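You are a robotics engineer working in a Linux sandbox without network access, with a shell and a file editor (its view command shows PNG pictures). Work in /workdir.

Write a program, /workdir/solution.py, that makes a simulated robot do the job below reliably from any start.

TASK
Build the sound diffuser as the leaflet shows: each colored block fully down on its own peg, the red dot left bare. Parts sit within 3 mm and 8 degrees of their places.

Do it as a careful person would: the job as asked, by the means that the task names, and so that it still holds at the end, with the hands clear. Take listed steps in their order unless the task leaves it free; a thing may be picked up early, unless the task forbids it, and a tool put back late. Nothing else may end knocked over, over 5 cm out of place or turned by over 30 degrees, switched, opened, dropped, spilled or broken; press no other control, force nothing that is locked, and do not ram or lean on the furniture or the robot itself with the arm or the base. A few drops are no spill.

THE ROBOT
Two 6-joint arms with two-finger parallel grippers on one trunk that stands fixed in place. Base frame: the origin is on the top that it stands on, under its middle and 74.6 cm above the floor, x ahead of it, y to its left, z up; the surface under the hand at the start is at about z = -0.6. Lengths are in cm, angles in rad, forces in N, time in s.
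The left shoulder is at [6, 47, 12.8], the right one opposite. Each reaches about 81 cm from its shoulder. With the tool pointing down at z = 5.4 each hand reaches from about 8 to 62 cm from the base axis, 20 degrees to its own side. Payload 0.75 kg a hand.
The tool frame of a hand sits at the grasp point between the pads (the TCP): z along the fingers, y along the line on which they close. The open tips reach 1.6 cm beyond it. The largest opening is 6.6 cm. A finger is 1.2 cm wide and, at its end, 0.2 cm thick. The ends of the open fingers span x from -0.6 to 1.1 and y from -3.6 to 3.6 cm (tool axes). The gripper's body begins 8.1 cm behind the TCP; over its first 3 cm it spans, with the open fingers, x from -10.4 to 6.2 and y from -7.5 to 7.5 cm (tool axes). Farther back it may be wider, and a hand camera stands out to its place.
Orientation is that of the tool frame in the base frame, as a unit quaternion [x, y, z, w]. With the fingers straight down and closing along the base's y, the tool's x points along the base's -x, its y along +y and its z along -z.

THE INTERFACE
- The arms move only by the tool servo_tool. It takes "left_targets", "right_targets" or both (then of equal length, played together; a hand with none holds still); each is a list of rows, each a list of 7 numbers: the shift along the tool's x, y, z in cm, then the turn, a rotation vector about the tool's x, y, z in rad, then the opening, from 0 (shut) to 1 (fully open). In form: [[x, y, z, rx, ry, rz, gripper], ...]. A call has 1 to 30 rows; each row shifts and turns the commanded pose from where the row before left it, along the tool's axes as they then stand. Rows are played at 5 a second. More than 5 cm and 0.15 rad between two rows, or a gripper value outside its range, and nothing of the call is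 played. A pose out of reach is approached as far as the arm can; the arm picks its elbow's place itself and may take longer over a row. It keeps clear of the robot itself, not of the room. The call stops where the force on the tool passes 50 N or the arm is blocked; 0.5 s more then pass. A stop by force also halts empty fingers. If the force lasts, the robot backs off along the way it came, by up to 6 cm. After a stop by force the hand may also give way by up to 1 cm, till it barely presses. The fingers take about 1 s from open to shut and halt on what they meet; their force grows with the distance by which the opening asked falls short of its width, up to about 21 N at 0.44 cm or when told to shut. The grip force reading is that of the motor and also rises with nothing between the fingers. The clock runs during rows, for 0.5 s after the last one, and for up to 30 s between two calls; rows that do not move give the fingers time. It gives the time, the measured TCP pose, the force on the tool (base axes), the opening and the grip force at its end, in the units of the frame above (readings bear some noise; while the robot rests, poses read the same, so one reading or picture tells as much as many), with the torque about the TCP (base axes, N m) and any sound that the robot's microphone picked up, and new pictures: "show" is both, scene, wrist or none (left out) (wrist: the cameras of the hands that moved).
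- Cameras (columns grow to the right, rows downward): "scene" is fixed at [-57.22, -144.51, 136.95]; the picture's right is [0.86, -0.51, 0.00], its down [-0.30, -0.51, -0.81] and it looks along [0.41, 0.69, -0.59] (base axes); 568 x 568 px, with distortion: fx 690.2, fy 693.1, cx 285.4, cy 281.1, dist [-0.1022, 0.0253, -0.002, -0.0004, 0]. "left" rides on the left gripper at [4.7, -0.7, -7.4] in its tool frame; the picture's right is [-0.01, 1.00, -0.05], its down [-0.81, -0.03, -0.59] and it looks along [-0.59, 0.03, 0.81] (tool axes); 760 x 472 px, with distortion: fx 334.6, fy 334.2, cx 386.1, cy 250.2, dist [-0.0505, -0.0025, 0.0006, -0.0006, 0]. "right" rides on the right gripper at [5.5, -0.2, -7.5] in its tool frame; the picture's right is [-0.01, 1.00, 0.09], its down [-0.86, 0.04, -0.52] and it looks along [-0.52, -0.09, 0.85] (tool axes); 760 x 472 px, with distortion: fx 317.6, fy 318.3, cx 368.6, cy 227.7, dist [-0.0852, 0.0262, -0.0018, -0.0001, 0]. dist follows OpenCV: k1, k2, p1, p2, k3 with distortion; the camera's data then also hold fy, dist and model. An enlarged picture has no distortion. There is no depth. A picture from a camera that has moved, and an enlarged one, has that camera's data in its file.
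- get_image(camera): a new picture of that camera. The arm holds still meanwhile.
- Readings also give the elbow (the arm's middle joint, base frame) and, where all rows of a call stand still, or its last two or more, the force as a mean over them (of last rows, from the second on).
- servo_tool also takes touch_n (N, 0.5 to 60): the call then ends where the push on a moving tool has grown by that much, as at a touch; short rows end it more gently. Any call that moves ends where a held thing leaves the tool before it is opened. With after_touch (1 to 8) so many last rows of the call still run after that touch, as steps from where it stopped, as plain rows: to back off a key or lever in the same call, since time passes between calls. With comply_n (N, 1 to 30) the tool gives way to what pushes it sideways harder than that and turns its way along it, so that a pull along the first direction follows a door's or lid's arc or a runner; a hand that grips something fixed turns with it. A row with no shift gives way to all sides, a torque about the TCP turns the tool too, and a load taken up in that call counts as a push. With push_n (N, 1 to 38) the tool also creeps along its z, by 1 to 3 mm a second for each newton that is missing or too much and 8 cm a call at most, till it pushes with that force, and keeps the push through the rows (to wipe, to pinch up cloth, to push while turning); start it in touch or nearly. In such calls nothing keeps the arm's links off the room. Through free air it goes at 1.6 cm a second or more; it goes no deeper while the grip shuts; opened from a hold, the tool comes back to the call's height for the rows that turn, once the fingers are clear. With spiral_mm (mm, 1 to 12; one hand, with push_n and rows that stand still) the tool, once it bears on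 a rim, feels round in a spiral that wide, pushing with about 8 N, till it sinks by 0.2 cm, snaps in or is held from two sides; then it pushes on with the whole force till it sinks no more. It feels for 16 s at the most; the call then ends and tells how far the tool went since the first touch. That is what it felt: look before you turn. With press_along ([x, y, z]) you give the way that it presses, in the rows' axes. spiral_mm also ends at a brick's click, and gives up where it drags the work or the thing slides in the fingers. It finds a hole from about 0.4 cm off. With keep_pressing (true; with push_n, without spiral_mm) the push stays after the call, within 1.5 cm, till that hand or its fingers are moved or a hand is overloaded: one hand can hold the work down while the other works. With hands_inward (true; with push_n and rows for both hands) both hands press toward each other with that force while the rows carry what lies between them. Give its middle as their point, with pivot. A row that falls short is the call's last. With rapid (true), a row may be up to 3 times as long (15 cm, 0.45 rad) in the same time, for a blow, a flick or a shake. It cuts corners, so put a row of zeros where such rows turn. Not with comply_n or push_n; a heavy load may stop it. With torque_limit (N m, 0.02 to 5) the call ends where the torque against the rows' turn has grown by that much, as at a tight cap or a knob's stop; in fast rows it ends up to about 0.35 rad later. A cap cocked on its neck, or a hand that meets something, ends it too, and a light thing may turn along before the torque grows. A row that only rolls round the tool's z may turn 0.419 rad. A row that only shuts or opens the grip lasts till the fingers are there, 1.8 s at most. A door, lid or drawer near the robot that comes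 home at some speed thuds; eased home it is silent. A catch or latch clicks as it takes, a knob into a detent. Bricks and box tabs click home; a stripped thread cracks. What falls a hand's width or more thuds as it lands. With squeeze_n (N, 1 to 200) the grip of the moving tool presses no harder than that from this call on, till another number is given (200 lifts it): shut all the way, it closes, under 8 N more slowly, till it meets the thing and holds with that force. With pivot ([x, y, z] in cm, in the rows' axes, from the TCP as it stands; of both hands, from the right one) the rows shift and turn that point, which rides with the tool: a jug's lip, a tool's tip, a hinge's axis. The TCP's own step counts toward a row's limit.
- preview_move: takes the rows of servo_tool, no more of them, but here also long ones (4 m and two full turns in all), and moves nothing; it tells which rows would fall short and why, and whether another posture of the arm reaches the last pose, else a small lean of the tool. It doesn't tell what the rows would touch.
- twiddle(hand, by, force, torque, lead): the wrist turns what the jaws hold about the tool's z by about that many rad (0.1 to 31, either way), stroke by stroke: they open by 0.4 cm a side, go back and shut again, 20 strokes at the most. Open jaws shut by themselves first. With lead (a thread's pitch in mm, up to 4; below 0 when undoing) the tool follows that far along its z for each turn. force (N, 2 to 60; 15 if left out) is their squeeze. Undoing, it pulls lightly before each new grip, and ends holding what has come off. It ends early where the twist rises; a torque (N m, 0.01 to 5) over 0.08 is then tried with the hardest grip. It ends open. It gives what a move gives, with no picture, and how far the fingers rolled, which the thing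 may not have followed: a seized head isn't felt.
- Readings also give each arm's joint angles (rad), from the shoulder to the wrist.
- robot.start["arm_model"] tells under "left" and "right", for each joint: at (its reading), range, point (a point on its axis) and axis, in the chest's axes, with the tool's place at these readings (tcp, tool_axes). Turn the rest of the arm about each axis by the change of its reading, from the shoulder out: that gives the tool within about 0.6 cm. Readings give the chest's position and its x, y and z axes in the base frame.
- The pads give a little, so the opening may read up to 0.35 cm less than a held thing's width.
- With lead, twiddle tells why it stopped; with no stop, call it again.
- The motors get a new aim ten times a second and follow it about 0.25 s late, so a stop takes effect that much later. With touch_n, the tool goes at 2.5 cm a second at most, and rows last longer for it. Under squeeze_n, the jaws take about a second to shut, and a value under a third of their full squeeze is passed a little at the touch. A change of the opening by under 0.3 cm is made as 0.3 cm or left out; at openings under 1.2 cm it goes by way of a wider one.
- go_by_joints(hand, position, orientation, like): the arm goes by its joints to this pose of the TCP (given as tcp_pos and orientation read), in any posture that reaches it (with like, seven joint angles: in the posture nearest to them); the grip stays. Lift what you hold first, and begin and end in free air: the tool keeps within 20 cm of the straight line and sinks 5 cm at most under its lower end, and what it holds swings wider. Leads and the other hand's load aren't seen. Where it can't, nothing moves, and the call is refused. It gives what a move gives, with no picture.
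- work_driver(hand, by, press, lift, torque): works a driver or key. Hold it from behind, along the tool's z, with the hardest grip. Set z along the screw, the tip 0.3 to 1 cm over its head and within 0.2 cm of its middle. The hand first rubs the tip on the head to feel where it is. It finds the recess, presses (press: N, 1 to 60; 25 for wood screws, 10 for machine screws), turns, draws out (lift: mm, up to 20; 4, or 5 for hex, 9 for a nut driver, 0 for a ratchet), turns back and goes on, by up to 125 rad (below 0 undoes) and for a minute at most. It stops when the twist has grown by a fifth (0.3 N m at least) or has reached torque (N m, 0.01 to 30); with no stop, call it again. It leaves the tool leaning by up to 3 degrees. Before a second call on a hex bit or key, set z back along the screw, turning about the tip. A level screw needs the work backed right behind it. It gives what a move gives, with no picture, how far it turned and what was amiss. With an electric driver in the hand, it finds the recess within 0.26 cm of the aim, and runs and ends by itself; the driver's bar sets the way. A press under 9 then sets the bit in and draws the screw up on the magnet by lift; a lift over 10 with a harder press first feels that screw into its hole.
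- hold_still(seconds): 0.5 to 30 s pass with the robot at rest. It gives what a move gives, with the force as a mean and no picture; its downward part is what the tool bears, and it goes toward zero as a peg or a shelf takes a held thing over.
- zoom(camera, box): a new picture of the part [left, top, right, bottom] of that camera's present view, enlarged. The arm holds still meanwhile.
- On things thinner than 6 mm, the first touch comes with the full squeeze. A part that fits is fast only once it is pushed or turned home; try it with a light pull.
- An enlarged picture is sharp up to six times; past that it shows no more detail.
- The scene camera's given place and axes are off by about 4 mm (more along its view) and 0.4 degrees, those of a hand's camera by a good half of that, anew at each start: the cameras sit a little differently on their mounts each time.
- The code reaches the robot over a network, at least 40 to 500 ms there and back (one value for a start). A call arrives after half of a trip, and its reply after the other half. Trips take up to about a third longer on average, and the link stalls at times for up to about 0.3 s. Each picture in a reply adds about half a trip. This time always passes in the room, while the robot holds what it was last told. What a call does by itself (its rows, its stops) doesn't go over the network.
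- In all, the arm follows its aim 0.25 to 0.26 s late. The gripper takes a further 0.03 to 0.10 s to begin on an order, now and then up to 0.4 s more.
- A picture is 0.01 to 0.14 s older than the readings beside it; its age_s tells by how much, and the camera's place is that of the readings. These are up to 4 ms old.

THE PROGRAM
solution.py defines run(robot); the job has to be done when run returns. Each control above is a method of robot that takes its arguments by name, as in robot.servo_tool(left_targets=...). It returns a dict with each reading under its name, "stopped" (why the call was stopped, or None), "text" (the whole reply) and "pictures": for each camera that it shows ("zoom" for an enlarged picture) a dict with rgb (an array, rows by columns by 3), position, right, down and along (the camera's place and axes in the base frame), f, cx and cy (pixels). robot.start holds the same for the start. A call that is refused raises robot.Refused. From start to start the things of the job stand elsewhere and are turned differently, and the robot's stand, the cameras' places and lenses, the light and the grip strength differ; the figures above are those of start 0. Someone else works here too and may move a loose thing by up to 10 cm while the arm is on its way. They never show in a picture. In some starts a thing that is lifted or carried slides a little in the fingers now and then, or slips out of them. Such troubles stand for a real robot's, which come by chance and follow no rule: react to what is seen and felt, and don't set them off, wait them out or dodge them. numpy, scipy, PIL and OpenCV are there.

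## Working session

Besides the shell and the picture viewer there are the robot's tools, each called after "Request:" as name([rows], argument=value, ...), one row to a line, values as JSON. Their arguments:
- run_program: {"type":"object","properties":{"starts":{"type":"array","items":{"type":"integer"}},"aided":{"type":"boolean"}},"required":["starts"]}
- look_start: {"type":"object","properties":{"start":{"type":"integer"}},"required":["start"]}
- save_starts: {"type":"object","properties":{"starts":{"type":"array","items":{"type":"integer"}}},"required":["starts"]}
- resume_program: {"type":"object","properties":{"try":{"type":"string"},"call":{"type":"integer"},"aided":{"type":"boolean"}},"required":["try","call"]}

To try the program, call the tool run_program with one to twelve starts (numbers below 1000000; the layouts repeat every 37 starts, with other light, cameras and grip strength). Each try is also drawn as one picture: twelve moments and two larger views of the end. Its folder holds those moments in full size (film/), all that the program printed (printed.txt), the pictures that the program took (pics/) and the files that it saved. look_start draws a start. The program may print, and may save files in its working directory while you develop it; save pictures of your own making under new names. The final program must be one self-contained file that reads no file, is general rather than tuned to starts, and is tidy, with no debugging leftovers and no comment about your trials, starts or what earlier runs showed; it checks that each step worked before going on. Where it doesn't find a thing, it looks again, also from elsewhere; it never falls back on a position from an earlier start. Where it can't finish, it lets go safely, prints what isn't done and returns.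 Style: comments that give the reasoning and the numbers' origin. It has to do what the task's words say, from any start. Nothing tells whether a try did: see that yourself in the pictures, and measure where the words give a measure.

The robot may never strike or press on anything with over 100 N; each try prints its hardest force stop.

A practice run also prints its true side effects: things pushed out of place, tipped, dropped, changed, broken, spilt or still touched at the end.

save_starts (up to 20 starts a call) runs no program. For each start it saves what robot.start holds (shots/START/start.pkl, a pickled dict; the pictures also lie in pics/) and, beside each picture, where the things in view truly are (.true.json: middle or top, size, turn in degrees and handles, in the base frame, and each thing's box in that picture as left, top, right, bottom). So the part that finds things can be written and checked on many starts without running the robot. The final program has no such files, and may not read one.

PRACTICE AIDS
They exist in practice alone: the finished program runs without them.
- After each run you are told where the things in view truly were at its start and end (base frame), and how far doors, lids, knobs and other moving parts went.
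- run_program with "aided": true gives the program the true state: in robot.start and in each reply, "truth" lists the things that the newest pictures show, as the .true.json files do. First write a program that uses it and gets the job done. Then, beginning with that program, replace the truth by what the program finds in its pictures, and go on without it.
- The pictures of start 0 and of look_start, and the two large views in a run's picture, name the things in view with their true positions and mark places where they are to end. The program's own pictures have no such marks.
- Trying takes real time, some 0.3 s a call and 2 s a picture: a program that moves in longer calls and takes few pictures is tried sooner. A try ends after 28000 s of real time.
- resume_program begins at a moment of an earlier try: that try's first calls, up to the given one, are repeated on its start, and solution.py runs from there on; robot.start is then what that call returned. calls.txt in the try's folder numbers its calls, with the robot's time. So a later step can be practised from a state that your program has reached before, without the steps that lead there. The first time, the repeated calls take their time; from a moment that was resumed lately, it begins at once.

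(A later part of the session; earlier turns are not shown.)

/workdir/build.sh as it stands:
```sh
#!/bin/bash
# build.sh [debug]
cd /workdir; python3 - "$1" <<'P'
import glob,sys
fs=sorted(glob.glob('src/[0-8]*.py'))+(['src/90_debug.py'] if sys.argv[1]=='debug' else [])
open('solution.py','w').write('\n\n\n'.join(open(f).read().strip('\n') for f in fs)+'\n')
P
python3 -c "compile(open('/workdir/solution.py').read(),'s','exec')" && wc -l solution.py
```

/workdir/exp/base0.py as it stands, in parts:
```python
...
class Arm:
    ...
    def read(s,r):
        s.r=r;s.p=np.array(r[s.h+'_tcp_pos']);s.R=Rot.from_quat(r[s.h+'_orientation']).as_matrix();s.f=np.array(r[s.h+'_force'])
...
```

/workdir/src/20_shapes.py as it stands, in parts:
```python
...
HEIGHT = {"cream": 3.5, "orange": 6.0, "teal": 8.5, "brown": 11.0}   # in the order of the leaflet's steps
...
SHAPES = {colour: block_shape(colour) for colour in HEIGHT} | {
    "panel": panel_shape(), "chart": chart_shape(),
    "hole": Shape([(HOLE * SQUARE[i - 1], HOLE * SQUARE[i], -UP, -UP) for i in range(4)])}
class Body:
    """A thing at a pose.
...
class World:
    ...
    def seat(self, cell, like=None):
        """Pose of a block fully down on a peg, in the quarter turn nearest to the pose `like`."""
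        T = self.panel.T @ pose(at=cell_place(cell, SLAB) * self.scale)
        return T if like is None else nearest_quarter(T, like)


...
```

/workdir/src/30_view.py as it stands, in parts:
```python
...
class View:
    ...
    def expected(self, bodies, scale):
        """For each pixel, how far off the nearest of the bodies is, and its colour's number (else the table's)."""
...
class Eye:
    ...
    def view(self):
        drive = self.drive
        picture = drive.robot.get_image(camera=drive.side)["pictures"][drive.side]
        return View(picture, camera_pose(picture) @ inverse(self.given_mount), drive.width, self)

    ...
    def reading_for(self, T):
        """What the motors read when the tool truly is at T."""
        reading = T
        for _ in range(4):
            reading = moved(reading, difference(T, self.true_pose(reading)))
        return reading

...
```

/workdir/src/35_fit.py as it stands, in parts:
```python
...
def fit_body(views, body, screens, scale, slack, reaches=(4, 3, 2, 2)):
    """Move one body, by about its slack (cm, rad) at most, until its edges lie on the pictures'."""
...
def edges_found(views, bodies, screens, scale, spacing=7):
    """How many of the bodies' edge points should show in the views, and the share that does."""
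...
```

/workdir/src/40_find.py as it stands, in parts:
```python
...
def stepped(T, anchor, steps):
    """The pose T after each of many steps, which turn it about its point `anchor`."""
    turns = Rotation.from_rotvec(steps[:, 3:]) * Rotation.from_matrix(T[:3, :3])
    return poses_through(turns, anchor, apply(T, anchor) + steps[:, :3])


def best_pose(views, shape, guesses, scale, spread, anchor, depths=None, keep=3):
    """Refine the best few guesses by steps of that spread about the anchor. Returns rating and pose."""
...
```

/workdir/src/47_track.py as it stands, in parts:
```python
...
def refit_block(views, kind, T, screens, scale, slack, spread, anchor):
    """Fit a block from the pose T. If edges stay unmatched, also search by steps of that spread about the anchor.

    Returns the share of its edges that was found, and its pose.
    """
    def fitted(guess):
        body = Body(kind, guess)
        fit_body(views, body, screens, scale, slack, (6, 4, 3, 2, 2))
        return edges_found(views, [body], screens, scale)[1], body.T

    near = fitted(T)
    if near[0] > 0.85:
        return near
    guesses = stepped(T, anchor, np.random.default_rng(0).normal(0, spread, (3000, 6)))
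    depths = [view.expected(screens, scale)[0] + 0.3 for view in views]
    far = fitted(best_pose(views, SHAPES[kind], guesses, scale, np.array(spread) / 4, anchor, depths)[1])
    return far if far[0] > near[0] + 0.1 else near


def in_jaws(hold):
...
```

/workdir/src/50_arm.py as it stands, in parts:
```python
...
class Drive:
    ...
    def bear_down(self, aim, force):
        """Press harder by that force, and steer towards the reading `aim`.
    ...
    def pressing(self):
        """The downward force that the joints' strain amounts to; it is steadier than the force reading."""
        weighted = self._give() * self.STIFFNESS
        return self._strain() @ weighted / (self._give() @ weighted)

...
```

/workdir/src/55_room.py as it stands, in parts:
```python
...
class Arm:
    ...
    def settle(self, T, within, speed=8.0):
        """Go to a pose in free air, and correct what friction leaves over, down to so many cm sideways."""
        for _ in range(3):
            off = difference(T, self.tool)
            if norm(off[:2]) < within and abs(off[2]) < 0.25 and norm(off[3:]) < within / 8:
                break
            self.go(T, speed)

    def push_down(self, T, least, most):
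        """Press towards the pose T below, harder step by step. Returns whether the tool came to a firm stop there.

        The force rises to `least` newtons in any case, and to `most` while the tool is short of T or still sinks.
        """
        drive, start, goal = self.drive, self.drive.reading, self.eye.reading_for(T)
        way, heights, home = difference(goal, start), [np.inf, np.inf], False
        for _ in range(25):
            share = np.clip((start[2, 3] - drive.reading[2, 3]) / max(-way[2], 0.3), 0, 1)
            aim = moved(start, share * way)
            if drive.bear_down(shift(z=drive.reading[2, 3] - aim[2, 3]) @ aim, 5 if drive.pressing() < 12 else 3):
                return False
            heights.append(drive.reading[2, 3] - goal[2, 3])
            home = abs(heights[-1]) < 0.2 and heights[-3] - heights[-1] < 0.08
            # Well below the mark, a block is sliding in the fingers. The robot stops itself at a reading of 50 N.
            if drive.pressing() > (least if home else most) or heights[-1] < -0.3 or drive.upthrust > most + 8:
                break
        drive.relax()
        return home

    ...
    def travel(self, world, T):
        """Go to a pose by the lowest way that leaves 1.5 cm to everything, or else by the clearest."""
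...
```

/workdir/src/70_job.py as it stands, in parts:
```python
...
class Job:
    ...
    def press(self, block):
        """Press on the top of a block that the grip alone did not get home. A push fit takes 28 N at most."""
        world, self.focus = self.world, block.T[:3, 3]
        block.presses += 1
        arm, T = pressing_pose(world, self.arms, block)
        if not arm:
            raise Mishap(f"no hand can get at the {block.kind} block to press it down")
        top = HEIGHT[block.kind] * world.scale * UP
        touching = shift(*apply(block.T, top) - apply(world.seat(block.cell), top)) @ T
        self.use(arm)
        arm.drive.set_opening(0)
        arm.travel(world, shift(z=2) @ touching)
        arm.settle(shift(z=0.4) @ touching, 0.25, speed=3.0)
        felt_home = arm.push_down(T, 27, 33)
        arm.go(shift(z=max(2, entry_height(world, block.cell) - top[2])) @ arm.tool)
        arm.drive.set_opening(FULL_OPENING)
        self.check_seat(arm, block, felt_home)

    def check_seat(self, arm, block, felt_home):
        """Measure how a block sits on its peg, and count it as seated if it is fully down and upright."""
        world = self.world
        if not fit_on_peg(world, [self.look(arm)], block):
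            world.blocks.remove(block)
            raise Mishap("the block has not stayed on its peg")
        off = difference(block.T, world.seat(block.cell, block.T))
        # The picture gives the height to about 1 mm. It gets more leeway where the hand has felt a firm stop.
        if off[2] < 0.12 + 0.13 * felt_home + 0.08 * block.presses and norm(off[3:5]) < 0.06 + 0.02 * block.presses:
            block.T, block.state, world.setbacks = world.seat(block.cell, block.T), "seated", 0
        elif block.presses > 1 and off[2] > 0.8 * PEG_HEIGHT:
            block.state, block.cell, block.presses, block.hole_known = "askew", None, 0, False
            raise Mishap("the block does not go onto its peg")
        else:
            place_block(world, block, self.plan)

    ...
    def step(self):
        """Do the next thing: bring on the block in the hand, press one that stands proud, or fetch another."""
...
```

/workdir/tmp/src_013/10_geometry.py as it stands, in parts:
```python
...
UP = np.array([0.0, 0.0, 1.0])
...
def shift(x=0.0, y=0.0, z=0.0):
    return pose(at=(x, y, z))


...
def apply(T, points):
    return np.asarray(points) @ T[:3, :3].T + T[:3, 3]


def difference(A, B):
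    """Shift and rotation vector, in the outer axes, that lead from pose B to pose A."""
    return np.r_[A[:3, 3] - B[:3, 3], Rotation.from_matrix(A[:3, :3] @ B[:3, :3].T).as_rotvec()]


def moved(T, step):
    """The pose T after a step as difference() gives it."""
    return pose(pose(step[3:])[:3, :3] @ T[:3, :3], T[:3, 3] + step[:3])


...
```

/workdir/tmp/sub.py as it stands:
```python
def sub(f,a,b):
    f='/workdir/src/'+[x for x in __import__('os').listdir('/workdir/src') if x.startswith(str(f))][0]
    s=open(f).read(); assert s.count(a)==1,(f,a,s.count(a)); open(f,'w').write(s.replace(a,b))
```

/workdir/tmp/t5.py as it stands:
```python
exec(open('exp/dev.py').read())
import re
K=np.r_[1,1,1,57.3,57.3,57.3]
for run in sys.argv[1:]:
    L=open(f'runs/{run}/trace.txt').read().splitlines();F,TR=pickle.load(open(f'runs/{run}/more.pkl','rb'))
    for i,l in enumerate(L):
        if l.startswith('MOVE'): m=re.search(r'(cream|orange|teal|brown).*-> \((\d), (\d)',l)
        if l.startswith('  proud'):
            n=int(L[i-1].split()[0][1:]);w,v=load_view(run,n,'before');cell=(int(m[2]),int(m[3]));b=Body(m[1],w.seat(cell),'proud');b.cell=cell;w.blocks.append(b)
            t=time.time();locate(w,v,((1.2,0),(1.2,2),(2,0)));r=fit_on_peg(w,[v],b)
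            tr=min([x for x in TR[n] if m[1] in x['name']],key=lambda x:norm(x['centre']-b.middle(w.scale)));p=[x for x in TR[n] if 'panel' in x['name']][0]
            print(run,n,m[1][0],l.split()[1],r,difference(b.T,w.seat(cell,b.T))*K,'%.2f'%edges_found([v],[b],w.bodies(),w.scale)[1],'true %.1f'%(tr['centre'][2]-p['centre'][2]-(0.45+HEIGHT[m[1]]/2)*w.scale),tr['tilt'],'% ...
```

```bash
cd /workdir && python3 - <<'E'
exec(open('tmp/sub.py').read())
sub(47,'''    def fitted(guess):
        body = Body(kind, guess)
        fit_body(views, body, screens, scale, slack, (6, 4, 3, 2, 2))
        return edges_found(views, [body], screens, scale)[1], body.T

    near = fitted(T)
    if near[0] > 0.85:
        return near
    guesses = stepped(T, anchor, np.random.default_rng(0).normal(0, spread, (3000, 6)))
    depths = [view.expected(screens, scale)[0] + 0.3 for view in views]
    far = fitted(best_pose(views, SHAPES[kind], guesses, scale, np.array(spread) / 4, anchor, depths)[1])
    return far if far[0] > near[0] + 0.1 else near
''','''    def fitted(guess):
        body = Body(kind, guess)
        fit_body(views, body, screens, scale, slack, (6, 4, 3, 2, 2))
        return edges_found(views, [body], screens, scale)[1], body.T

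    best = fitted(T)
    for steps in np.outer((0.25, 1), spread):
        if best[0] < 0.85:
            guesses = stepped(T, anchor, np.random.default_rng(0).normal(0, steps, (3000, 6)))
            depths = [view.expected(screens, scale)[0] + 0.3 for view in views]
            other = fitted(best_pose(views, SHAPES[kind], guesses, scale, steps / 4, anchor, depths)[1])
            best = other if other[0] > best[0] + 0.1 else best
    return best
''')
sub(47,'If edges stay unmatched, also search by steps of that spread about the anchor.','While edges stay unmatched, search by steps up to that spread about the anchor.')
E
ls runs | tail -12; cat tmp/par.sh; tmp/par.sh tmp/t5.py "013_start6 013_start4" "013_start1 013_start5"
```

```text
009_start4
010_start4
011_start4
012_start1
012_start18
012_start4
012_start6
013_start1
013_start18
013_start4
013_start6
014_start4
#!/bin/bash
# usage: par.sh script "args1" "args2"
export OMP_NUM_THREADS=1 OPENBLAS_NUM_THREADS=1; cd /workdir
python3 $1 $2 > tmp/o1 2>&1 &  python3 $1 $3 > tmp/o2 2>&1; wait; cat tmp/o1 tmp/o2
013_start6 23 c -0.0 True [-0.02 -0.05 -0.01 -0.35 -0.05 -0.03] 0.89 true 0.0 0 0.1s
013_start6 30 c 0.04 True [-0.01 -0.05  0.03  0.16  0.12  0.55] 0.99 true 0.0 0 0.1s
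013_start6 37 c -0.01 True [-0.04 -0.02 -0.02  0.16 -0.19  0.58] 1.00 true 0.0 0 0.1s
013_start6 46 c 0.04 True [-0.01  0.04  0.04  0.05 -1.31 -0.02] 0.82 true 0.0 0 0.4s
013_start6 53 o 0.09 True [-0.02  0.02  0.06 -1.5  -0.08 -0.14] 0.99 true 0.1 1 0.3s
013_start6 60 o -0.0 True [-0.   -0.05 -0.01 -0.13 -0.61 -0.13] 0.86 true 0.1 1 0.1s
013_start6 69 o 0.16 True [-0.02  0.01  0.07  2.49  0.19  0.03] 1.00 true 0.1 2 0.3s
013_start6 70 o 0.18 True [-0.02 -0.    0.07  2.5   0.07  0.15] 1.00 true 0.1 2 0.3s
013_start6 71 o 0.11 True [-0.04 -0.    0.07  1.98  0.71  0.17] 1.00 true 0.1 2 0.3s
013_start6 80 o 0.62 True [-0.03  0.13  0.06 -1.25  0.1   0.24] 1.00 true 0.1 2 0.3s
013_start6 81 o 0.0 True [ 0.01  0.04 -0.    0.02 -0.01  0.06] 1.00 true 0.1 0 0.1s
013_start6 89 t 0.02 True [-0.09 -0.07  0.01 -0.22  0.99 -0.28] 0.86 true 0.0 0 0.2s
013_start6 96 t 0.08 True [-0.04 -0.01  0.07  0.14 -1.19 -0.16] 0.98 true 0.1 2 0.1s
013_start4 47 c None True [-0.03 -0.15  0.27  5.86  1.36  0.22] 0.93 true 0.4 11 0.4s
013_start4 74 c 0.01 True [-0.05  0.02  0.    0.    0.12 -0.11] 0.99 true -0.0 0 0.1s
013_start4 80 c -0.01 True [-0.03  0.02 -0.01  0.16  0.46 -0.14] 1.00 true -0.0 1 0.1s
013_start1 22 c 0.04 True [-0.02 -0.04  0.03 -0.37  0.23  0.13] 0.95 true -0.1 0 0.1s
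013_start1 29 c 0.01 True [ 0.02  0.01 -0.01  0.08 -0.11 -0.15] 1.00 true -0.1 0 0.1s
013_start1 37 c 0.06 True [-0.02  0.05  0.05  0.22  0.31 -0.05] 0.90 true -0.1 0 0.2s
013_start1 43 c 0.03 True [-0.01  0.05  0.02  0.04  0.1  -0.7 ] 0.92 true -0.1 0 0.2s
013_start1 50 o 0.04 True [-0.01  0.03  0.03 -0.09 -0.91 -0.07] 1.00 true -0.0 1 0.1s
013_start1 57 o -0.01 True [-0.01 -0.02 -0.01  0.23  0.05 -0.01] 0.99 true -0.0 0 0.1s
013_start1 66 o 0.11 True [ 0.01  0.05  0.11 -0.33 -2.94 -0.33] 0.98 true 0.1 3 0.3s
013_start1 79 o 0.13 True [-0.02  0.05  0.14  4.83 -0.17  0.13] 1.00 true 0.1 5 0.3s
013_start1 80 o -0.03 True [ 0.05 -0.03 -0.04  0.17 -0.24 -0.  ] 1.00 true -0.0 0 0.2s
013_start1 87 t 0.11 True [ 0.06  0.08  0.11  0.54 -0.18 -0.08] 0.97 true 0.0 0 0.1s
013_start1 94 t 0.05 True [ 0.06 -0.01  0.05 -0.07 -0.26 -0.4 ] 0.98 true 0.0 0 0.1s
013_start1 101 t 0.05 True [-0.03  0.05  0.05  0.05 -0.04  0.34] 0.96 true 0.0 1 0.1s
013_start1 108 t 0.05 True [-0.01  0.06  0.04 -0.25 -0.03 -0.36] 1.00 true 0.0 1 0.1s
013_start1 120 b 0.17 True [ 0.08  0.04  0.13  0.18 -1.25 -0.21] 0.91 true 0.0 2 0.1s
013_start1 121 b 0.15 True [ 0.05 -0.02  0.16 -0.2  -0.4  -0.29] 0.96 true 0.0 1 0.1s
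013_start1 122 b 0.0 True [ 0.05 -0.04 -0.07 -0.08 -0.31 -0.32] 0.96 true -0.1 0 0.1s
013_start1 130 b 0.12 True [-0.02  0.05  0.11  2.97 -0.   -0.19] 0.98 true 0.0 3 0.3s
Traceback (most recent call last):
  File "/workdir/tmp/t5.py", line 5, in <module>
    L=open(f'runs/{run}/trace.txt').read().splitlines();F,TR=pickle.load(open(f'runs/{run}/more.pkl','rb'))
      ~~~~^^^^^^^^^^^^^^^^^^^^^^^^^
FileNotFoundError: [Errno 2] No such file or directory: 'runs/013_start5/trace.txt'
```

```bash
cd /workdir && python3 - <<'E'
exec(open('tmp/sub.py').read())
sub(55,'''    def push_down(self, T, least, most):
        """Press towards the pose T below, harder step by step. Returns whether the tool came to a firm stop there.

        The force rises to `least` newtons in any case, and to `most` while the tool is short of T or still sinks.
        """
        drive, start, goal = self.drive, self.drive.reading, self.eye.reading_for(T)
        way, heights, home = difference(goal, start), [np.inf, np.inf], False
        for _ in range(25):
            share = np.clip((start[2, 3] - drive.reading[2, 3]) / max(-way[2], 0.3), 0, 1)
            aim = moved(start, share * way)
            if drive.bear_down(shift(z=drive.reading[2, 3] - aim[2, 3]) @ aim, 5 if drive.pressing() < 12 else 3):
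                return False
''','''    def push_down(self, T, least, most, aside=(0, 0)):
        """Press towards the pose T below, harder step by step. Returns whether the tool came to a firm stop there.

        The force rises to `least` newtons in any case, and to `most` while the tool is short of T or still sinks.
        A tool that touches down `aside` moves over once friction lets it take a leaning block's top along.
        """
        drive, goal, heights, home = self.drive, self.eye.reading_for(T), [np.inf, np.inf], False
        for _ in range(25):
            still_aside = np.interp(drive.pressing(), (6, 18), (1, 0)) * np.array(aside)
            if drive.bear_down(shift(*still_aside, drive.reading[2, 3] - goal[2, 3]) @ goal, 5 if drive.pressing() < 12 else 3):
                return False
''')
sub(70,'''        touching = shift(*apply(block.T, top) - apply(world.seat(block.cell), top)) @ T
''','''        off = apply(block.T, top) - apply(world.seat(block.cell), top)
''')
sub(70,'''        arm.travel(world, shift(z=2) @ touching)
        arm.settle(shift(z=0.4) @ touching, 0.25, speed=3.0)
        felt_home = arm.push_down(T, 27, 33)
''','''        arm.travel(world, shift(*off + 2 * UP) @ T)
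        arm.settle(shift(*off + 0.4 * UP) @ T, 0.15, speed=3.0)
        felt_home = arm.push_down(T, 27, 33, off[:2])
''')
sub(70,'''        off = difference(block.T, world.seat(block.cell, block.T))
        # The picture gives the height to about 1 mm. It gets more leeway where the hand has felt a firm stop.
        if off[2] < 0.12 + 0.13 * felt_home + 0.08 * block.presses and norm(off[3:5]) < 0.06 + 0.02 * block.presses:
''','''        middle = shift(z=HEIGHT[block.kind] * world.scale / 2)
        off = difference(block.T @ middle, world.seat(block.cell, block.T) @ middle)
        # Half of the task's 3 mm is allowed, and more once pressing has been tried. The picture gives
        # the height only to about 1 mm, so that gets more leeway where the hand has felt a firm stop.
        if max(norm(off[:2]), off[2] - 0.06 * felt_home + 0.03, 2.5 * norm(off[3:5])) < 0.15 + 0.04 * block.presses:
''')
E
./build.sh debug
```

```text
2247 solution.py
```

Request:
run_program(starts=[1,4,6,18], aided=true)

```text
start 1: the program ran to its end; ended at 1034 s after 620 calls; force stops 0; side effects: none; picture: runs/015_start1/film.png
truly, at the start (base frame, cm): diffuser panel middle [33.9, 9.9, 0.8], turned 172.0 degrees; cream block middle [27.5, 24.4, 0.9], turned -154.0 degrees; cream block middle [15.5, -13.3, 0.9], turned 145.0 degrees; cream block middle [27.9, -13.3, 0.9], turned -48.0 degrees; cream block middle [29.0, 42.6, 0.9], turned 118.0 degrees; orange block middle [40.5, -5.0, 2.0], turned 1.0 degrees; orange block middle [33.6, -17.3, 2.0], turned 54.0 degrees; orange block middle [31.9, -7.8, 2.0], turned -85.0 degrees; orange block middle [19.2, 14.4, 2.0], turned -7.0 degrees; teal block middle [50.7, 3.2, 3.2], turned -18.0 degrees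; teal block middle [49.2, 26.1, 3.2], turned -52.0 degrees; teal block middle [53.6, 39.4, 3.2], turned -87.0 degrees; teal block middle [42.6, 32.8, 3.2], turned -7.0 degrees; brown block middle [48.3, -7.1, 4.4], turned 121.0 degrees; brown block middle [54.7, -21.1, 4.4], turned -62.0 degrees; brown block middle [39.0, 23.7, 4.4], turned -91.0 degrees
truly, at the end (base frame, cm): diffuser panel middle [33.6, 10.4, 0.8], turned 172.0 degrees; cream block middle [31.3, 8.7, 2.8], turned -98.0 degrees; cream block middle [40.4, 15.5, 2.8], turned -97.0 degrees; cream block middle [34.8, 4.1, 2.8], turned -98.0 degrees; cream block middle [27.8, 13.2, 2.8], turned 172.0 degrees; orange block middle [39.3, 7.6, 4.1], turned 82.0 degrees; orange block middle [26.8, 5.2, 4.0], turned 172.0 degrees; orange block middle [35.9, 12.1, 4.0], turned -8.0 degrees; orange block middle [32.4, 16.7, 4.1], turned 172.0 degrees; teal block middle [38.8, 3.6, 5.2], turned -98.0 degrees; teal block middle [31.8, 12.6, 5.2], turned -98.0 degrees; teal block middle [36.4, 16.1, 5.2], turned -8.0 degrees; teal block middle [27.3, 9.2, 5.2], turned -8.0 degrees; brown block middle [35.3, 8.1, 6.3], turned 173.0 degrees; brown block middle [30.7, 4.5, 6.4], turned -97.0 degrees; brown block middle [39.7, 11.6, 6.4], turned 172.0 degrees
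Looking again: stopped in row 4 (right hand): the held thing left the tool; the commanded pose is now the measured one
Looking again: no clear way
The diffuser is built.
views 157 real 1136 cpu 66

start 4: the program ran to its end; ended at 1068 s after 658 calls; force stops 0; side effects: none; picture: runs/015_start4/film.png
truly, at the start (base frame, cm): diffuser panel middle [36.0, 7.6, 0.9], turned -80.0 degrees; cream block middle [13.7, 10.7, 1.0], turned -139.0 degrees; cream block middle [30.9, -21.1, 1.0], turned 170.0 degrees; cream block middle [23.5, -7.7, 1.0], turned -61.0 degrees; cream block middle [16.8, 26.2, 1.0], turned -8.0 degrees; orange block middle [43.1, 31.6, 2.2], turned -37.0 degrees; orange block middle [36.8, -24.4, 2.2], turned 79.0 degrees; orange block middle [32.7, -10.9, 2.2], turned -84.0 degrees; orange block middle [17.8, 33.1, 2.2], turned 153.0 degrees; teal block middle [41.1, -9.1, 3.5], turned -122.0 degrees; teal block middle [38.4, -16.9, 3.5], turned -84.0 degrees; teal block middle [27.7, 23.1, 3.5], turned -87.0 degrees; teal block middle [36.5, 31.6, 3.5], turned -108.0 degrees; brown block middle [36.9, 22.2, 4.7], turned -94.0 degrees; brown block middle [56.7, -22.9, 4.7], turned 14.0 degrees; brown block middle [45.9, -20.2, 4.7], turned -132.0 degrees
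truly, at the end (base frame, cm): diffuser panel middle [35.7, 7.7, 0.9], turned -79.0 degrees; cream block middle [34.8, 0.9, 3.1], turned 101.0 degrees; cream block middle [28.1, 12.7, 3.1], turned -79.0 degrees; cream block middle [38.2, 6.0, 3.1], turned -79.0 degrees; cream block middle [41.6, 11.1, 3.1], turned -79.0 degrees; orange block middle [36.5, 14.4, 4.3], turned 11.0 degrees; orange block middle [29.7, 4.2, 4.4], turned -169.0 degrees; orange block middle [33.1, 9.3, 4.4], turned 11.0 degrees; orange block middle [43.2, 2.6, 4.4], turned 11.0 degrees; teal block middle [28.9, 8.4, 5.6], turned -169.0 degrees; teal block middle [38.9, 1.7, 5.6], turned 11.0 degrees; teal block middle [40.6, 15.3, 5.6], turned -169.0 degrees; teal block middle [34.0, 5.1, 5.6], turned 11.0 degrees; brown block middle [37.3, 10.2, 6.8], turned 11.0 degrees; brown block middle [32.2, 13.7, 6.9], turned -79.0 degrees; brown block middle [42.4, 6.8, 6.8], turned 11.0 degrees
The diffuser is built.
views 154 real 1064 cpu 61

start 6: the program ran to its end; ended at 872 s after 574 calls; force stops 0; side effects: none; picture: runs/015_start6/film.png
truly, at the start (base frame, cm): diffuser panel middle [33.2, 5.1, 0.8], turned -76.0 degrees; cream block middle [13.7, 4.3, 0.9], turned -172.0 degrees; cream block middle [6.4, -27.1, 0.9], turned 157.0 degrees; cream block middle [22.8, -12.5, 0.9], turned 62.0 degrees; cream block middle [0.6, 13.4, 0.9], turned 111.0 degrees; orange block middle [22.3, 17.9, 2.1], turned -81.0 degrees; orange block middle [19.8, -26.3, 2.1], turned 112.0 degrees; orange block middle [42.2, -8.1, 2.1], turned -85.0 degrees; orange block middle [31.1, 23.3, 2.1], turned -80.0 degrees; teal block middle [52.3, -25.9, 3.3], turned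 161.0 degrees; teal block middle [33.8, -16.7, 3.3], turned -68.0 degrees; teal block middle [46.4, -16.7, 3.3], turned -75.0 degrees; teal block middle [15.4, 27.9, 3.3], turned 96.0 degrees; brown block middle [36.8, 25.2, 4.5], turned -89.0 degrees; brown block middle [32.3, 32.3, 4.5], turned -171.0 degrees; brown block middle [34.5, -10.0, 4.5], turned 76.0 degrees
truly, at the end (base frame, cm): diffuser panel middle [33.2, 4.9, 0.8], turned -76.0 degrees; cream block middle [35.7, 3.4, 2.9], turned 14.0 degrees; cream block middle [38.7, 8.5, 2.9], turned -75.0 degrees; cream block middle [32.7, -1.7, 2.9], turned -166.0 degrees; cream block middle [25.5, 9.5, 2.9], turned -76.0 degrees; orange block middle [33.6, 11.5, 4.1], turned -76.0 degrees; orange block middle [40.8, 0.4, 4.1], turned -166.0 degrees; orange block middle [30.6, 6.4, 4.1], turned -76.0 degrees; orange block middle [27.6, 1.4, 4.1], turned -166.0 degrees; teal block middle [36.7, -0.7, 5.3], turned 104.0 degrees; teal block middle [31.7, 2.4, 5.3], turned 104.0 degrees; teal block middle [26.6, 5.4, 5.3], turned -76.0 degrees; teal block middle [37.7, 12.6, 5.3], turned 14.0 degrees; brown block middle [29.6, 10.5, 6.5], turned -76.0 degrees; brown block middle [34.7, 7.5, 6.5], turned -76.0 degrees; brown block middle [39.6, 4.5, 6.6], turned -166.0 degrees
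The diffuser is built.
views 151 real 1028 cpu 61

start 18: the program ran to its end; ended at 1264 s after 755 calls; force stops 1, the hardest at 50 N; side effects: none; picture: runs/015_start18/film.png
truly, at the start (base frame, cm): diffuser panel middle [39.0, 4.9, 1.4], turned -94.0 degrees; cream block middle [23.8, 13.4, 1.5], turned -48.0 degrees; cream block middle [24.5, -24.0, 1.5], turned -173.0 degrees; cream block middle [26.2, -9.3, 1.5], turned -113.0 degrees; cream block middle [5.1, 13.5, 1.5], turned 124.0 degrees; orange block middle [23.2, 7.1, 2.6], turned 176.0 degrees; orange block middle [32.7, -19.4, 2.6], turned 15.0 degrees; orange block middle [22.7, -2.4, 2.6], turned -72.0 degrees; orange block middle [46.7, -10.0, 2.6], turned 137.0 degrees; teal block middle [42.7, 29.8, 3.8], turned -39.0 degrees; teal block middle [54.6, -23.2, 3.8], turned 124.0 degrees; teal block middle [40.7, -10.2, 3.8], turned -1.0 degrees; teal block middle [33.9, 21.5, 3.8], turned 103.0 degrees; brown block middle [42.0, 22.6, 5.0], turned -82.0 degrees; brown block middle [65.5, -12.2, 5.0], turned 105.0 degrees; brown block middle [35.0, 37.0, 5.0], turned -98.0 degrees
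truly, at the end (base frame, cm): diffuser panel middle [39.0, 4.8, 1.4], turned -94.0 degrees; cream block middle [40.8, 2.7, 3.4], turned 86.0 degrees; cream block middle [33.5, 11.2, 3.4], turned -4.0 degrees; cream block middle [36.6, -1.0, 3.5], turned -4.0 degrees; cream block middle [45.1, 6.4, 3.4], turned 86.0 degrees; orange block middle [41.4, 10.6, 4.6], turned 86.0 degrees; orange block middle [44.5, -1.6, 4.6], turned 86.0 degrees; orange block middle [37.1, 7.0, 4.6], turned -94.0 degrees; orange block middle [32.9, 3.2, 4.6], turned -94.0 degrees; teal block middle [36.9, 3.0, 5.8], turned 86.0 degrees; teal block middle [33.2, 7.3, 5.7], turned 86.0 degrees; teal block middle [40.4, -1.3, 5.8], turned -94.0 degrees; teal block middle [45.4, 10.3, 5.8], turned -4.0 degrees; brown block middle [37.4, 10.9, 6.9], turned -4.0 degrees; brown block middle [41.0, 6.7, 7.0], turned 85.0 degrees; brown block middle [44.6, 2.4, 7.0], turned 86.0 degrees
Looking again: the orange part is not where it was
The diffuser is built.
views 160 real 1298 cpu 62
```

```bash
cd /workdir && cp -r src tmp/src_015 && ls runs/015_start1 | grep -v '^v[0-9]' ; grep -v '^v[0-9]' runs/015_start1/trace.txt | cut -c1-250
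```

```text
calls.txt
film
film.png
more.pkl
pics
printed.txt
rec.pkl
room.pkl
solution.py
trace.txt
  >> left joints allow a turn about the tool's z of: [3.665, -2.269]
  >> right joints allow a turn about the tool's z of: [1.92, -4.014]
WORLD s 0.935 pl[33.7  9.8 -0. ] cl[ 27.5 -13.3   0.6] cl[27.4 24.4  0.6] cl[ 15.1 -13.2   0.6] cl[29.  42.7  0.6] ol[40.2 -5.1  1.8] ol[31.6 -7.9  1.8] ol[19.  14.5  1.8] ol[ 33.2 -17.4   1.8] tl[50.4  3.   3. ] tl[49.2 26.   3. ] tl[53.6 39.3  3. ]
MOVE right cream loose [ 27.5 -13.3  -1. ] -> (1, 3) [34.8  3.6  1. ] lean 10 cost 1.5 w 6.61
  push 0.09/2/7 -0.01/6/15 -0.03/11/18 -0.22/15/18 -0.40/17/20 drift 0.09 0.5 False 
  onpeg True [-0. 0.01 0.04 -0.35 0.41 -0.56]
MOVE left cream loose [ 15.1 -13.2  -1. ] -> (0, 0) [40.6 14.9  1. ] lean 20 cost 1.6 w 6.61
  push 0.60/4/7 0.22/7/8 0.01/10/14 -0.02/15/21 -0.15/17/23 -0.19/20/23 -0.38/22/27 drift 0.32 0.8 False 
  onpeg True [-0.03 0.03 -0.02 0.04 -0.03 0.79]
MOVE left cream loose [27.4 24.4 -1. ] -> (2, 2) [31.4  8.3  1. ] lean 10 cost 1.7 w 5.04
  push 0.43/3/6 0.07/5/10 0.03/10/18 -0.04/15/21 -0.07/17/25 -0.17/20/24 -0.19/22/30 -0.20/25/32 -0.21/28/36 drift 0.21 0.8 False 
  onpeg True [ 0.01 0.07 0.03 1.07 -0.05 0.05]
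MOVE left cream loose [29.  42.7 -1. ] -> (3, 1) [27.9 12.9  1. ] lean 10 cost 2.0 w 5.04
  push 0.62/4/7 0.40/7/10 0.04/9/11 0.01/14/18 -0.09/16/22 -0.14/18/24 -0.20/21/25 -0.21/23/29 -0.23/26/33 -0.24/29/40 drift 0.23 0.7 False 
  onpeg True [-0.02 0.05 0.06 0.23 0.06 0.07]
MOVE left orange loose [31.6 -7.7 -1. ] -> (1, 1) [35.7 11.9  1. ] lean 10 cost 0.0 w 5.04
  push 0.61/6/9 0.29/9/11 0.05/12/15 -0.06/16/21 -0.28/17/24 -0.29/20/24 -0.61/21/25 drift 0.35 0.9 False 
  onpeg True [ 0.05 0.03 0.13 -0.54 -4.27 0.18]
PRESS orange (1, 1)
  push 0.13/2/3 0.11/7/14 0.09/12/21 0.09/17/22 0.08/20/24 0.08/23/28 -0.02/25/30 -0.03/28/33 -0.04/31/39 drift 0.33 0.8 True 
  onpeg True [ 0.03 0.01 0.01 0.06 -0.2 0.25]
MOVE right orange loose [ 33.2 -17.5  -1. ] -> (3, 3) [26.6  5.2  1. ] lean 10 cost 0.0 w 5.04
  push 0.20/2/8 0.03/6/12 -0.01/11/18 -0.02/16/23 drift 0.09 0.5 True 
  onpeg True [-0.01 -0.02 -0.01 0.2 -0.03 0.02]
MOVE left orange loose [19.  14.5 -1. ] -> (2, 0) [32.2 16.5  1. ] lean 10 cost 0.1 w 6.61
  push 0.59/4/8 0.27/6/5 0.08/9/12 0.08/14/18 0.06/17/21 drift 0.12 0.5 True 
  onpeg True [-0.02 0.02 0.09 -1.64 -0.06 -0.15]
MOVE right orange loose [40.1 -5.1 -1. ] -> (0, 2) [39.1  7.5  1. ] lean 30 cost 0.4 w 5.04
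  miss [ -0.08 -11.21  -1.86   3.33   1.44 -79.74] way [ 0.02 11.05  7.58] stopped in row 4 (right hand): the held thing left the tool; the commanded pose is now the
  !! insert stopped in row 4 (right hand): the held thing left the tool; the commanded pose is now the
STOCK [39.09  7.45  0.96]
  found orange [39.2 -5.6  1.8] axis [ 0. -0.  1.] known True edges 121/0.99 [75, 76, 77]
WORLD s 0.935 pl[33.4 10.3 -0. ] tl[50.4  3.   3. ] tl[49.2 25.9  3. ] tl[53.7 39.2  3. ] tl[42.5 32.6  3. ] bl[48.  -7.2  4.1] bl[38.9 23.7  4.1] bl[ 54.3 -21.3   4.1] ol[39.2 -5.6  1.8] missing [0, 0, 0, 0]
MOVE right orange loose [39.2 -5.6 -1. ] -> (0, 2) [39.1  7.5  1. ] lean 30 cost 0.4 w 6.61
MOVE right orange held [39.1  7.   8. ] -> (0, 2) [39.1  7.5  1. ] lean 37 cost 0.3 w 3.64
  push 0.61/5/6 0.06/8/7 0.05/13/18 0.04/16/18 drift 0.23 0.9 True 
  onpeg True [-0.04 -0.01 0.12 2.76 0.19 0.13]
MOVE left teal loose [42.5 32.6 -1. ] -> (3, 2) [27.2  9.2  1. ] lean 10 cost 0.0 w 5.04
  push 0.38/2/7 0.08/5/9 0.02/9/17 0.01/14/20 -0.07/16/25 -0.28/17/26 -0.58/18/24 drift 0.13 0.8 False 
  onpeg True [-0. 0.03 0.03 0.34 -0.07 -0.26]
MOVE left teal loose [49.2 26.  -1. ] -> (2, 1) [31.7 12.6  1. ] lean 0 cost 1.0 w 5.04
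  push 0.50/3/7 0.05/4/9 0.04/9/16 -0.00/14/22 drift 0.09 0.4 True 
  onpeg True [-0.01 0.06 0.04 0.38 -0.18 0.09]
MOVE left teal loose [53.6 39.2 -1. ] -> (1, 0) [36.3 16.   1. ] lean 10 cost 1.1 w 5.04
  push 0.55/4/8 0.44/8/11 0.04/9/12 -0.02/14/21 -0.02/17/21 drift 0.06 0.4 True 
  onpeg True [ 0.12 0.01 0.04 -0.16 -0.89 -0.04]
MOVE left teal loose [50.4  3.1 -1. ] -> (0, 3) [38.5  3.5  1. ] lean 20 cost 3.9 w 5.04
  push 0.47/4/6 0.07/7/8 0.04/12/16 0.02/17/22 drift 0.25 0.7 True 
  onpeg True [ 0.08 0.17 0.18 -0.88 -0.26 -0.33]
PRESS teal (0, 3)
  push 0.12/2/6 0.08/7/12 0.07/12/19 0.01/15/20 -0.02/18/22 -0.03/20/28 -0.04/23/25 -0.04/26/28 -0.04/29/33 drift 0.20 0.6 True 
  onpeg True [ 0.02 0.01 -0.06 0.13 -0.33 0.18]
MOVE left brown loose [38.9 23.6 -1. ] -> (0, 1) [39.7 11.5  1. ] lean 10 cost 0.0 w 6.61
  push 0.38/3/6 0.06/6/10 0.06/11/15 0.04/16/21 drift 0.22 0.6 True 
  onpeg True [ 0.05 -0.02 -0.01 -0.69 -2.03 -0.31]
MOVE right brown loose [ 54.3 -21.3  -1. ] -> (2, 3) [30.5  4.7  1. ] lean 30 cost 0.3 w 5.04
  push 0.40/4/6 0.03/7/11 0.02/12/21 -0.29/14/23 drift 0.33 1.0 False 
  onpeg True [-0.02 0.06 0.09 2.21 0.02 0.31]
MOVE right brown loose [48.  -7.2 -1. ] -> None [16. -2. -1.] lean 10 cost 4.4 w 5.08
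MOVE left brown loose [16. -2. -1.] -> (1, 2) [35.1  8.   1. ] lean 0 cost 0.5 w 5.08
  push 0.46/4/2 0.05/6/6 -0.04/10/16 -0.09/15/19 -0.30/16/24 -0.36/19/22 drift 0.14 0.5 False 
  onpeg True [-0.06 0.06 -0. 0.52 0.55 0.14]
STOCK [35.14  8.05  0.96]
  !! take_stock no clear way
STOCK [35.14  8.05  0.96]
WORLD s 0.935 pl[33.4 10.3 -0. ] missing [0, 0, 0, 0]
```

View /workdir/runs/015_start1/film.png

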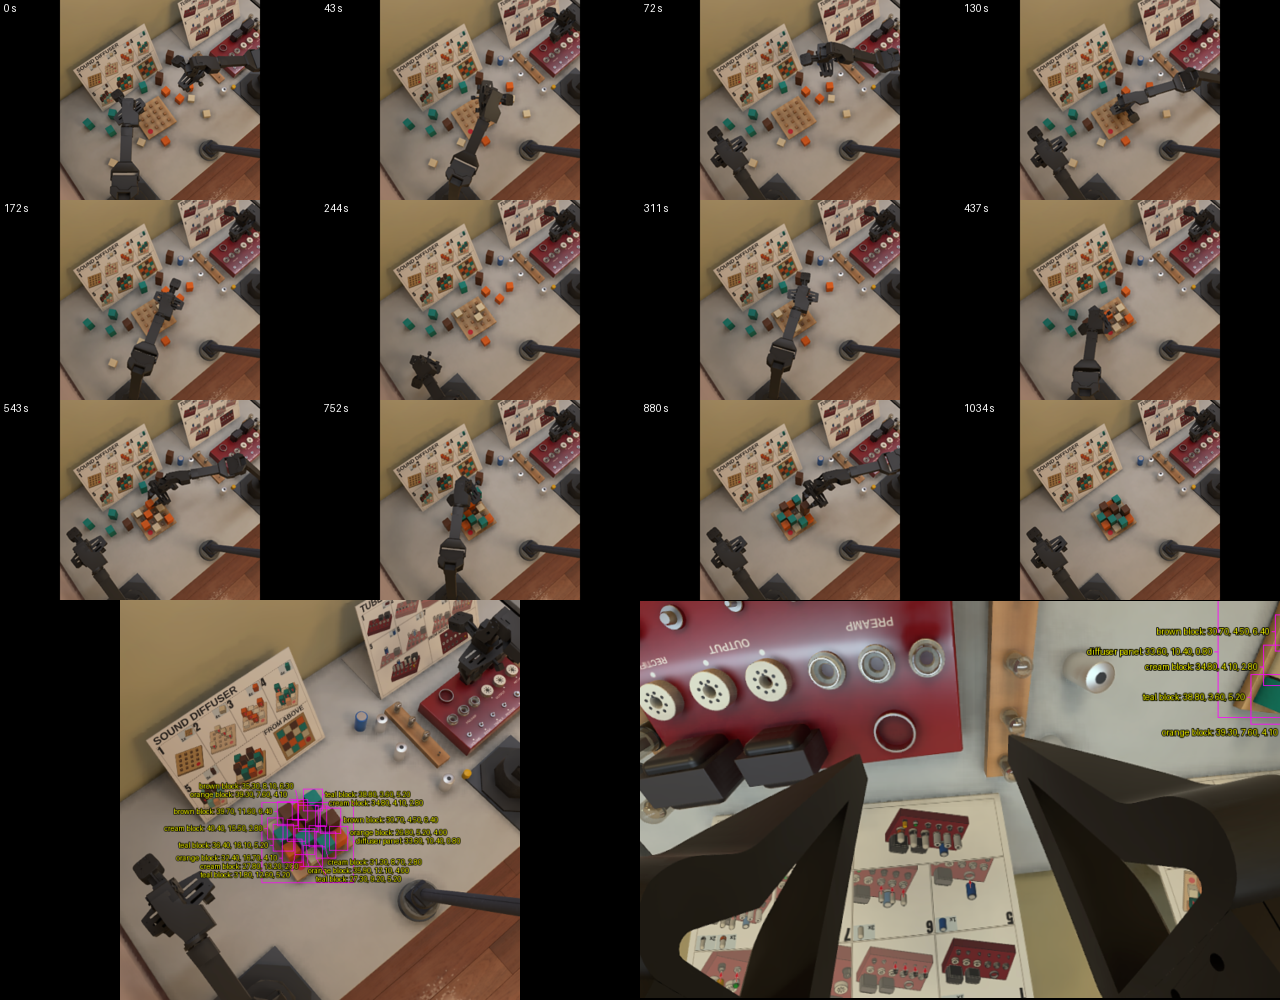

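```bash
cd /workdir && ls runs/015_start1/film | head -30; ls runs/015_start1/pics | tail -4; tail -3 runs/015_start1/calls.txt; du -sh runs; df -h . | tail -1; grep -rl "truly" runs/015_start1 2>/dev/null | head
```

```text
00_0s.png
01_43s.png
02_72s.png
03_130s.png
04_172s.png
05_244s.png
06_311s.png
07_437s.png
08_543s.png
09_752s.png
10_880s.png
11_1034s.png
668_left.json
668_left.png
670_left.json
670_left.png
618 1029.1 s servo_tool
619 1029.2 s get_image
620 1033.5 s servo_tool
1.4G	runs
/dev/vda        252G  3.3G   78G   4% /
runs/015_start1/solution.py
```

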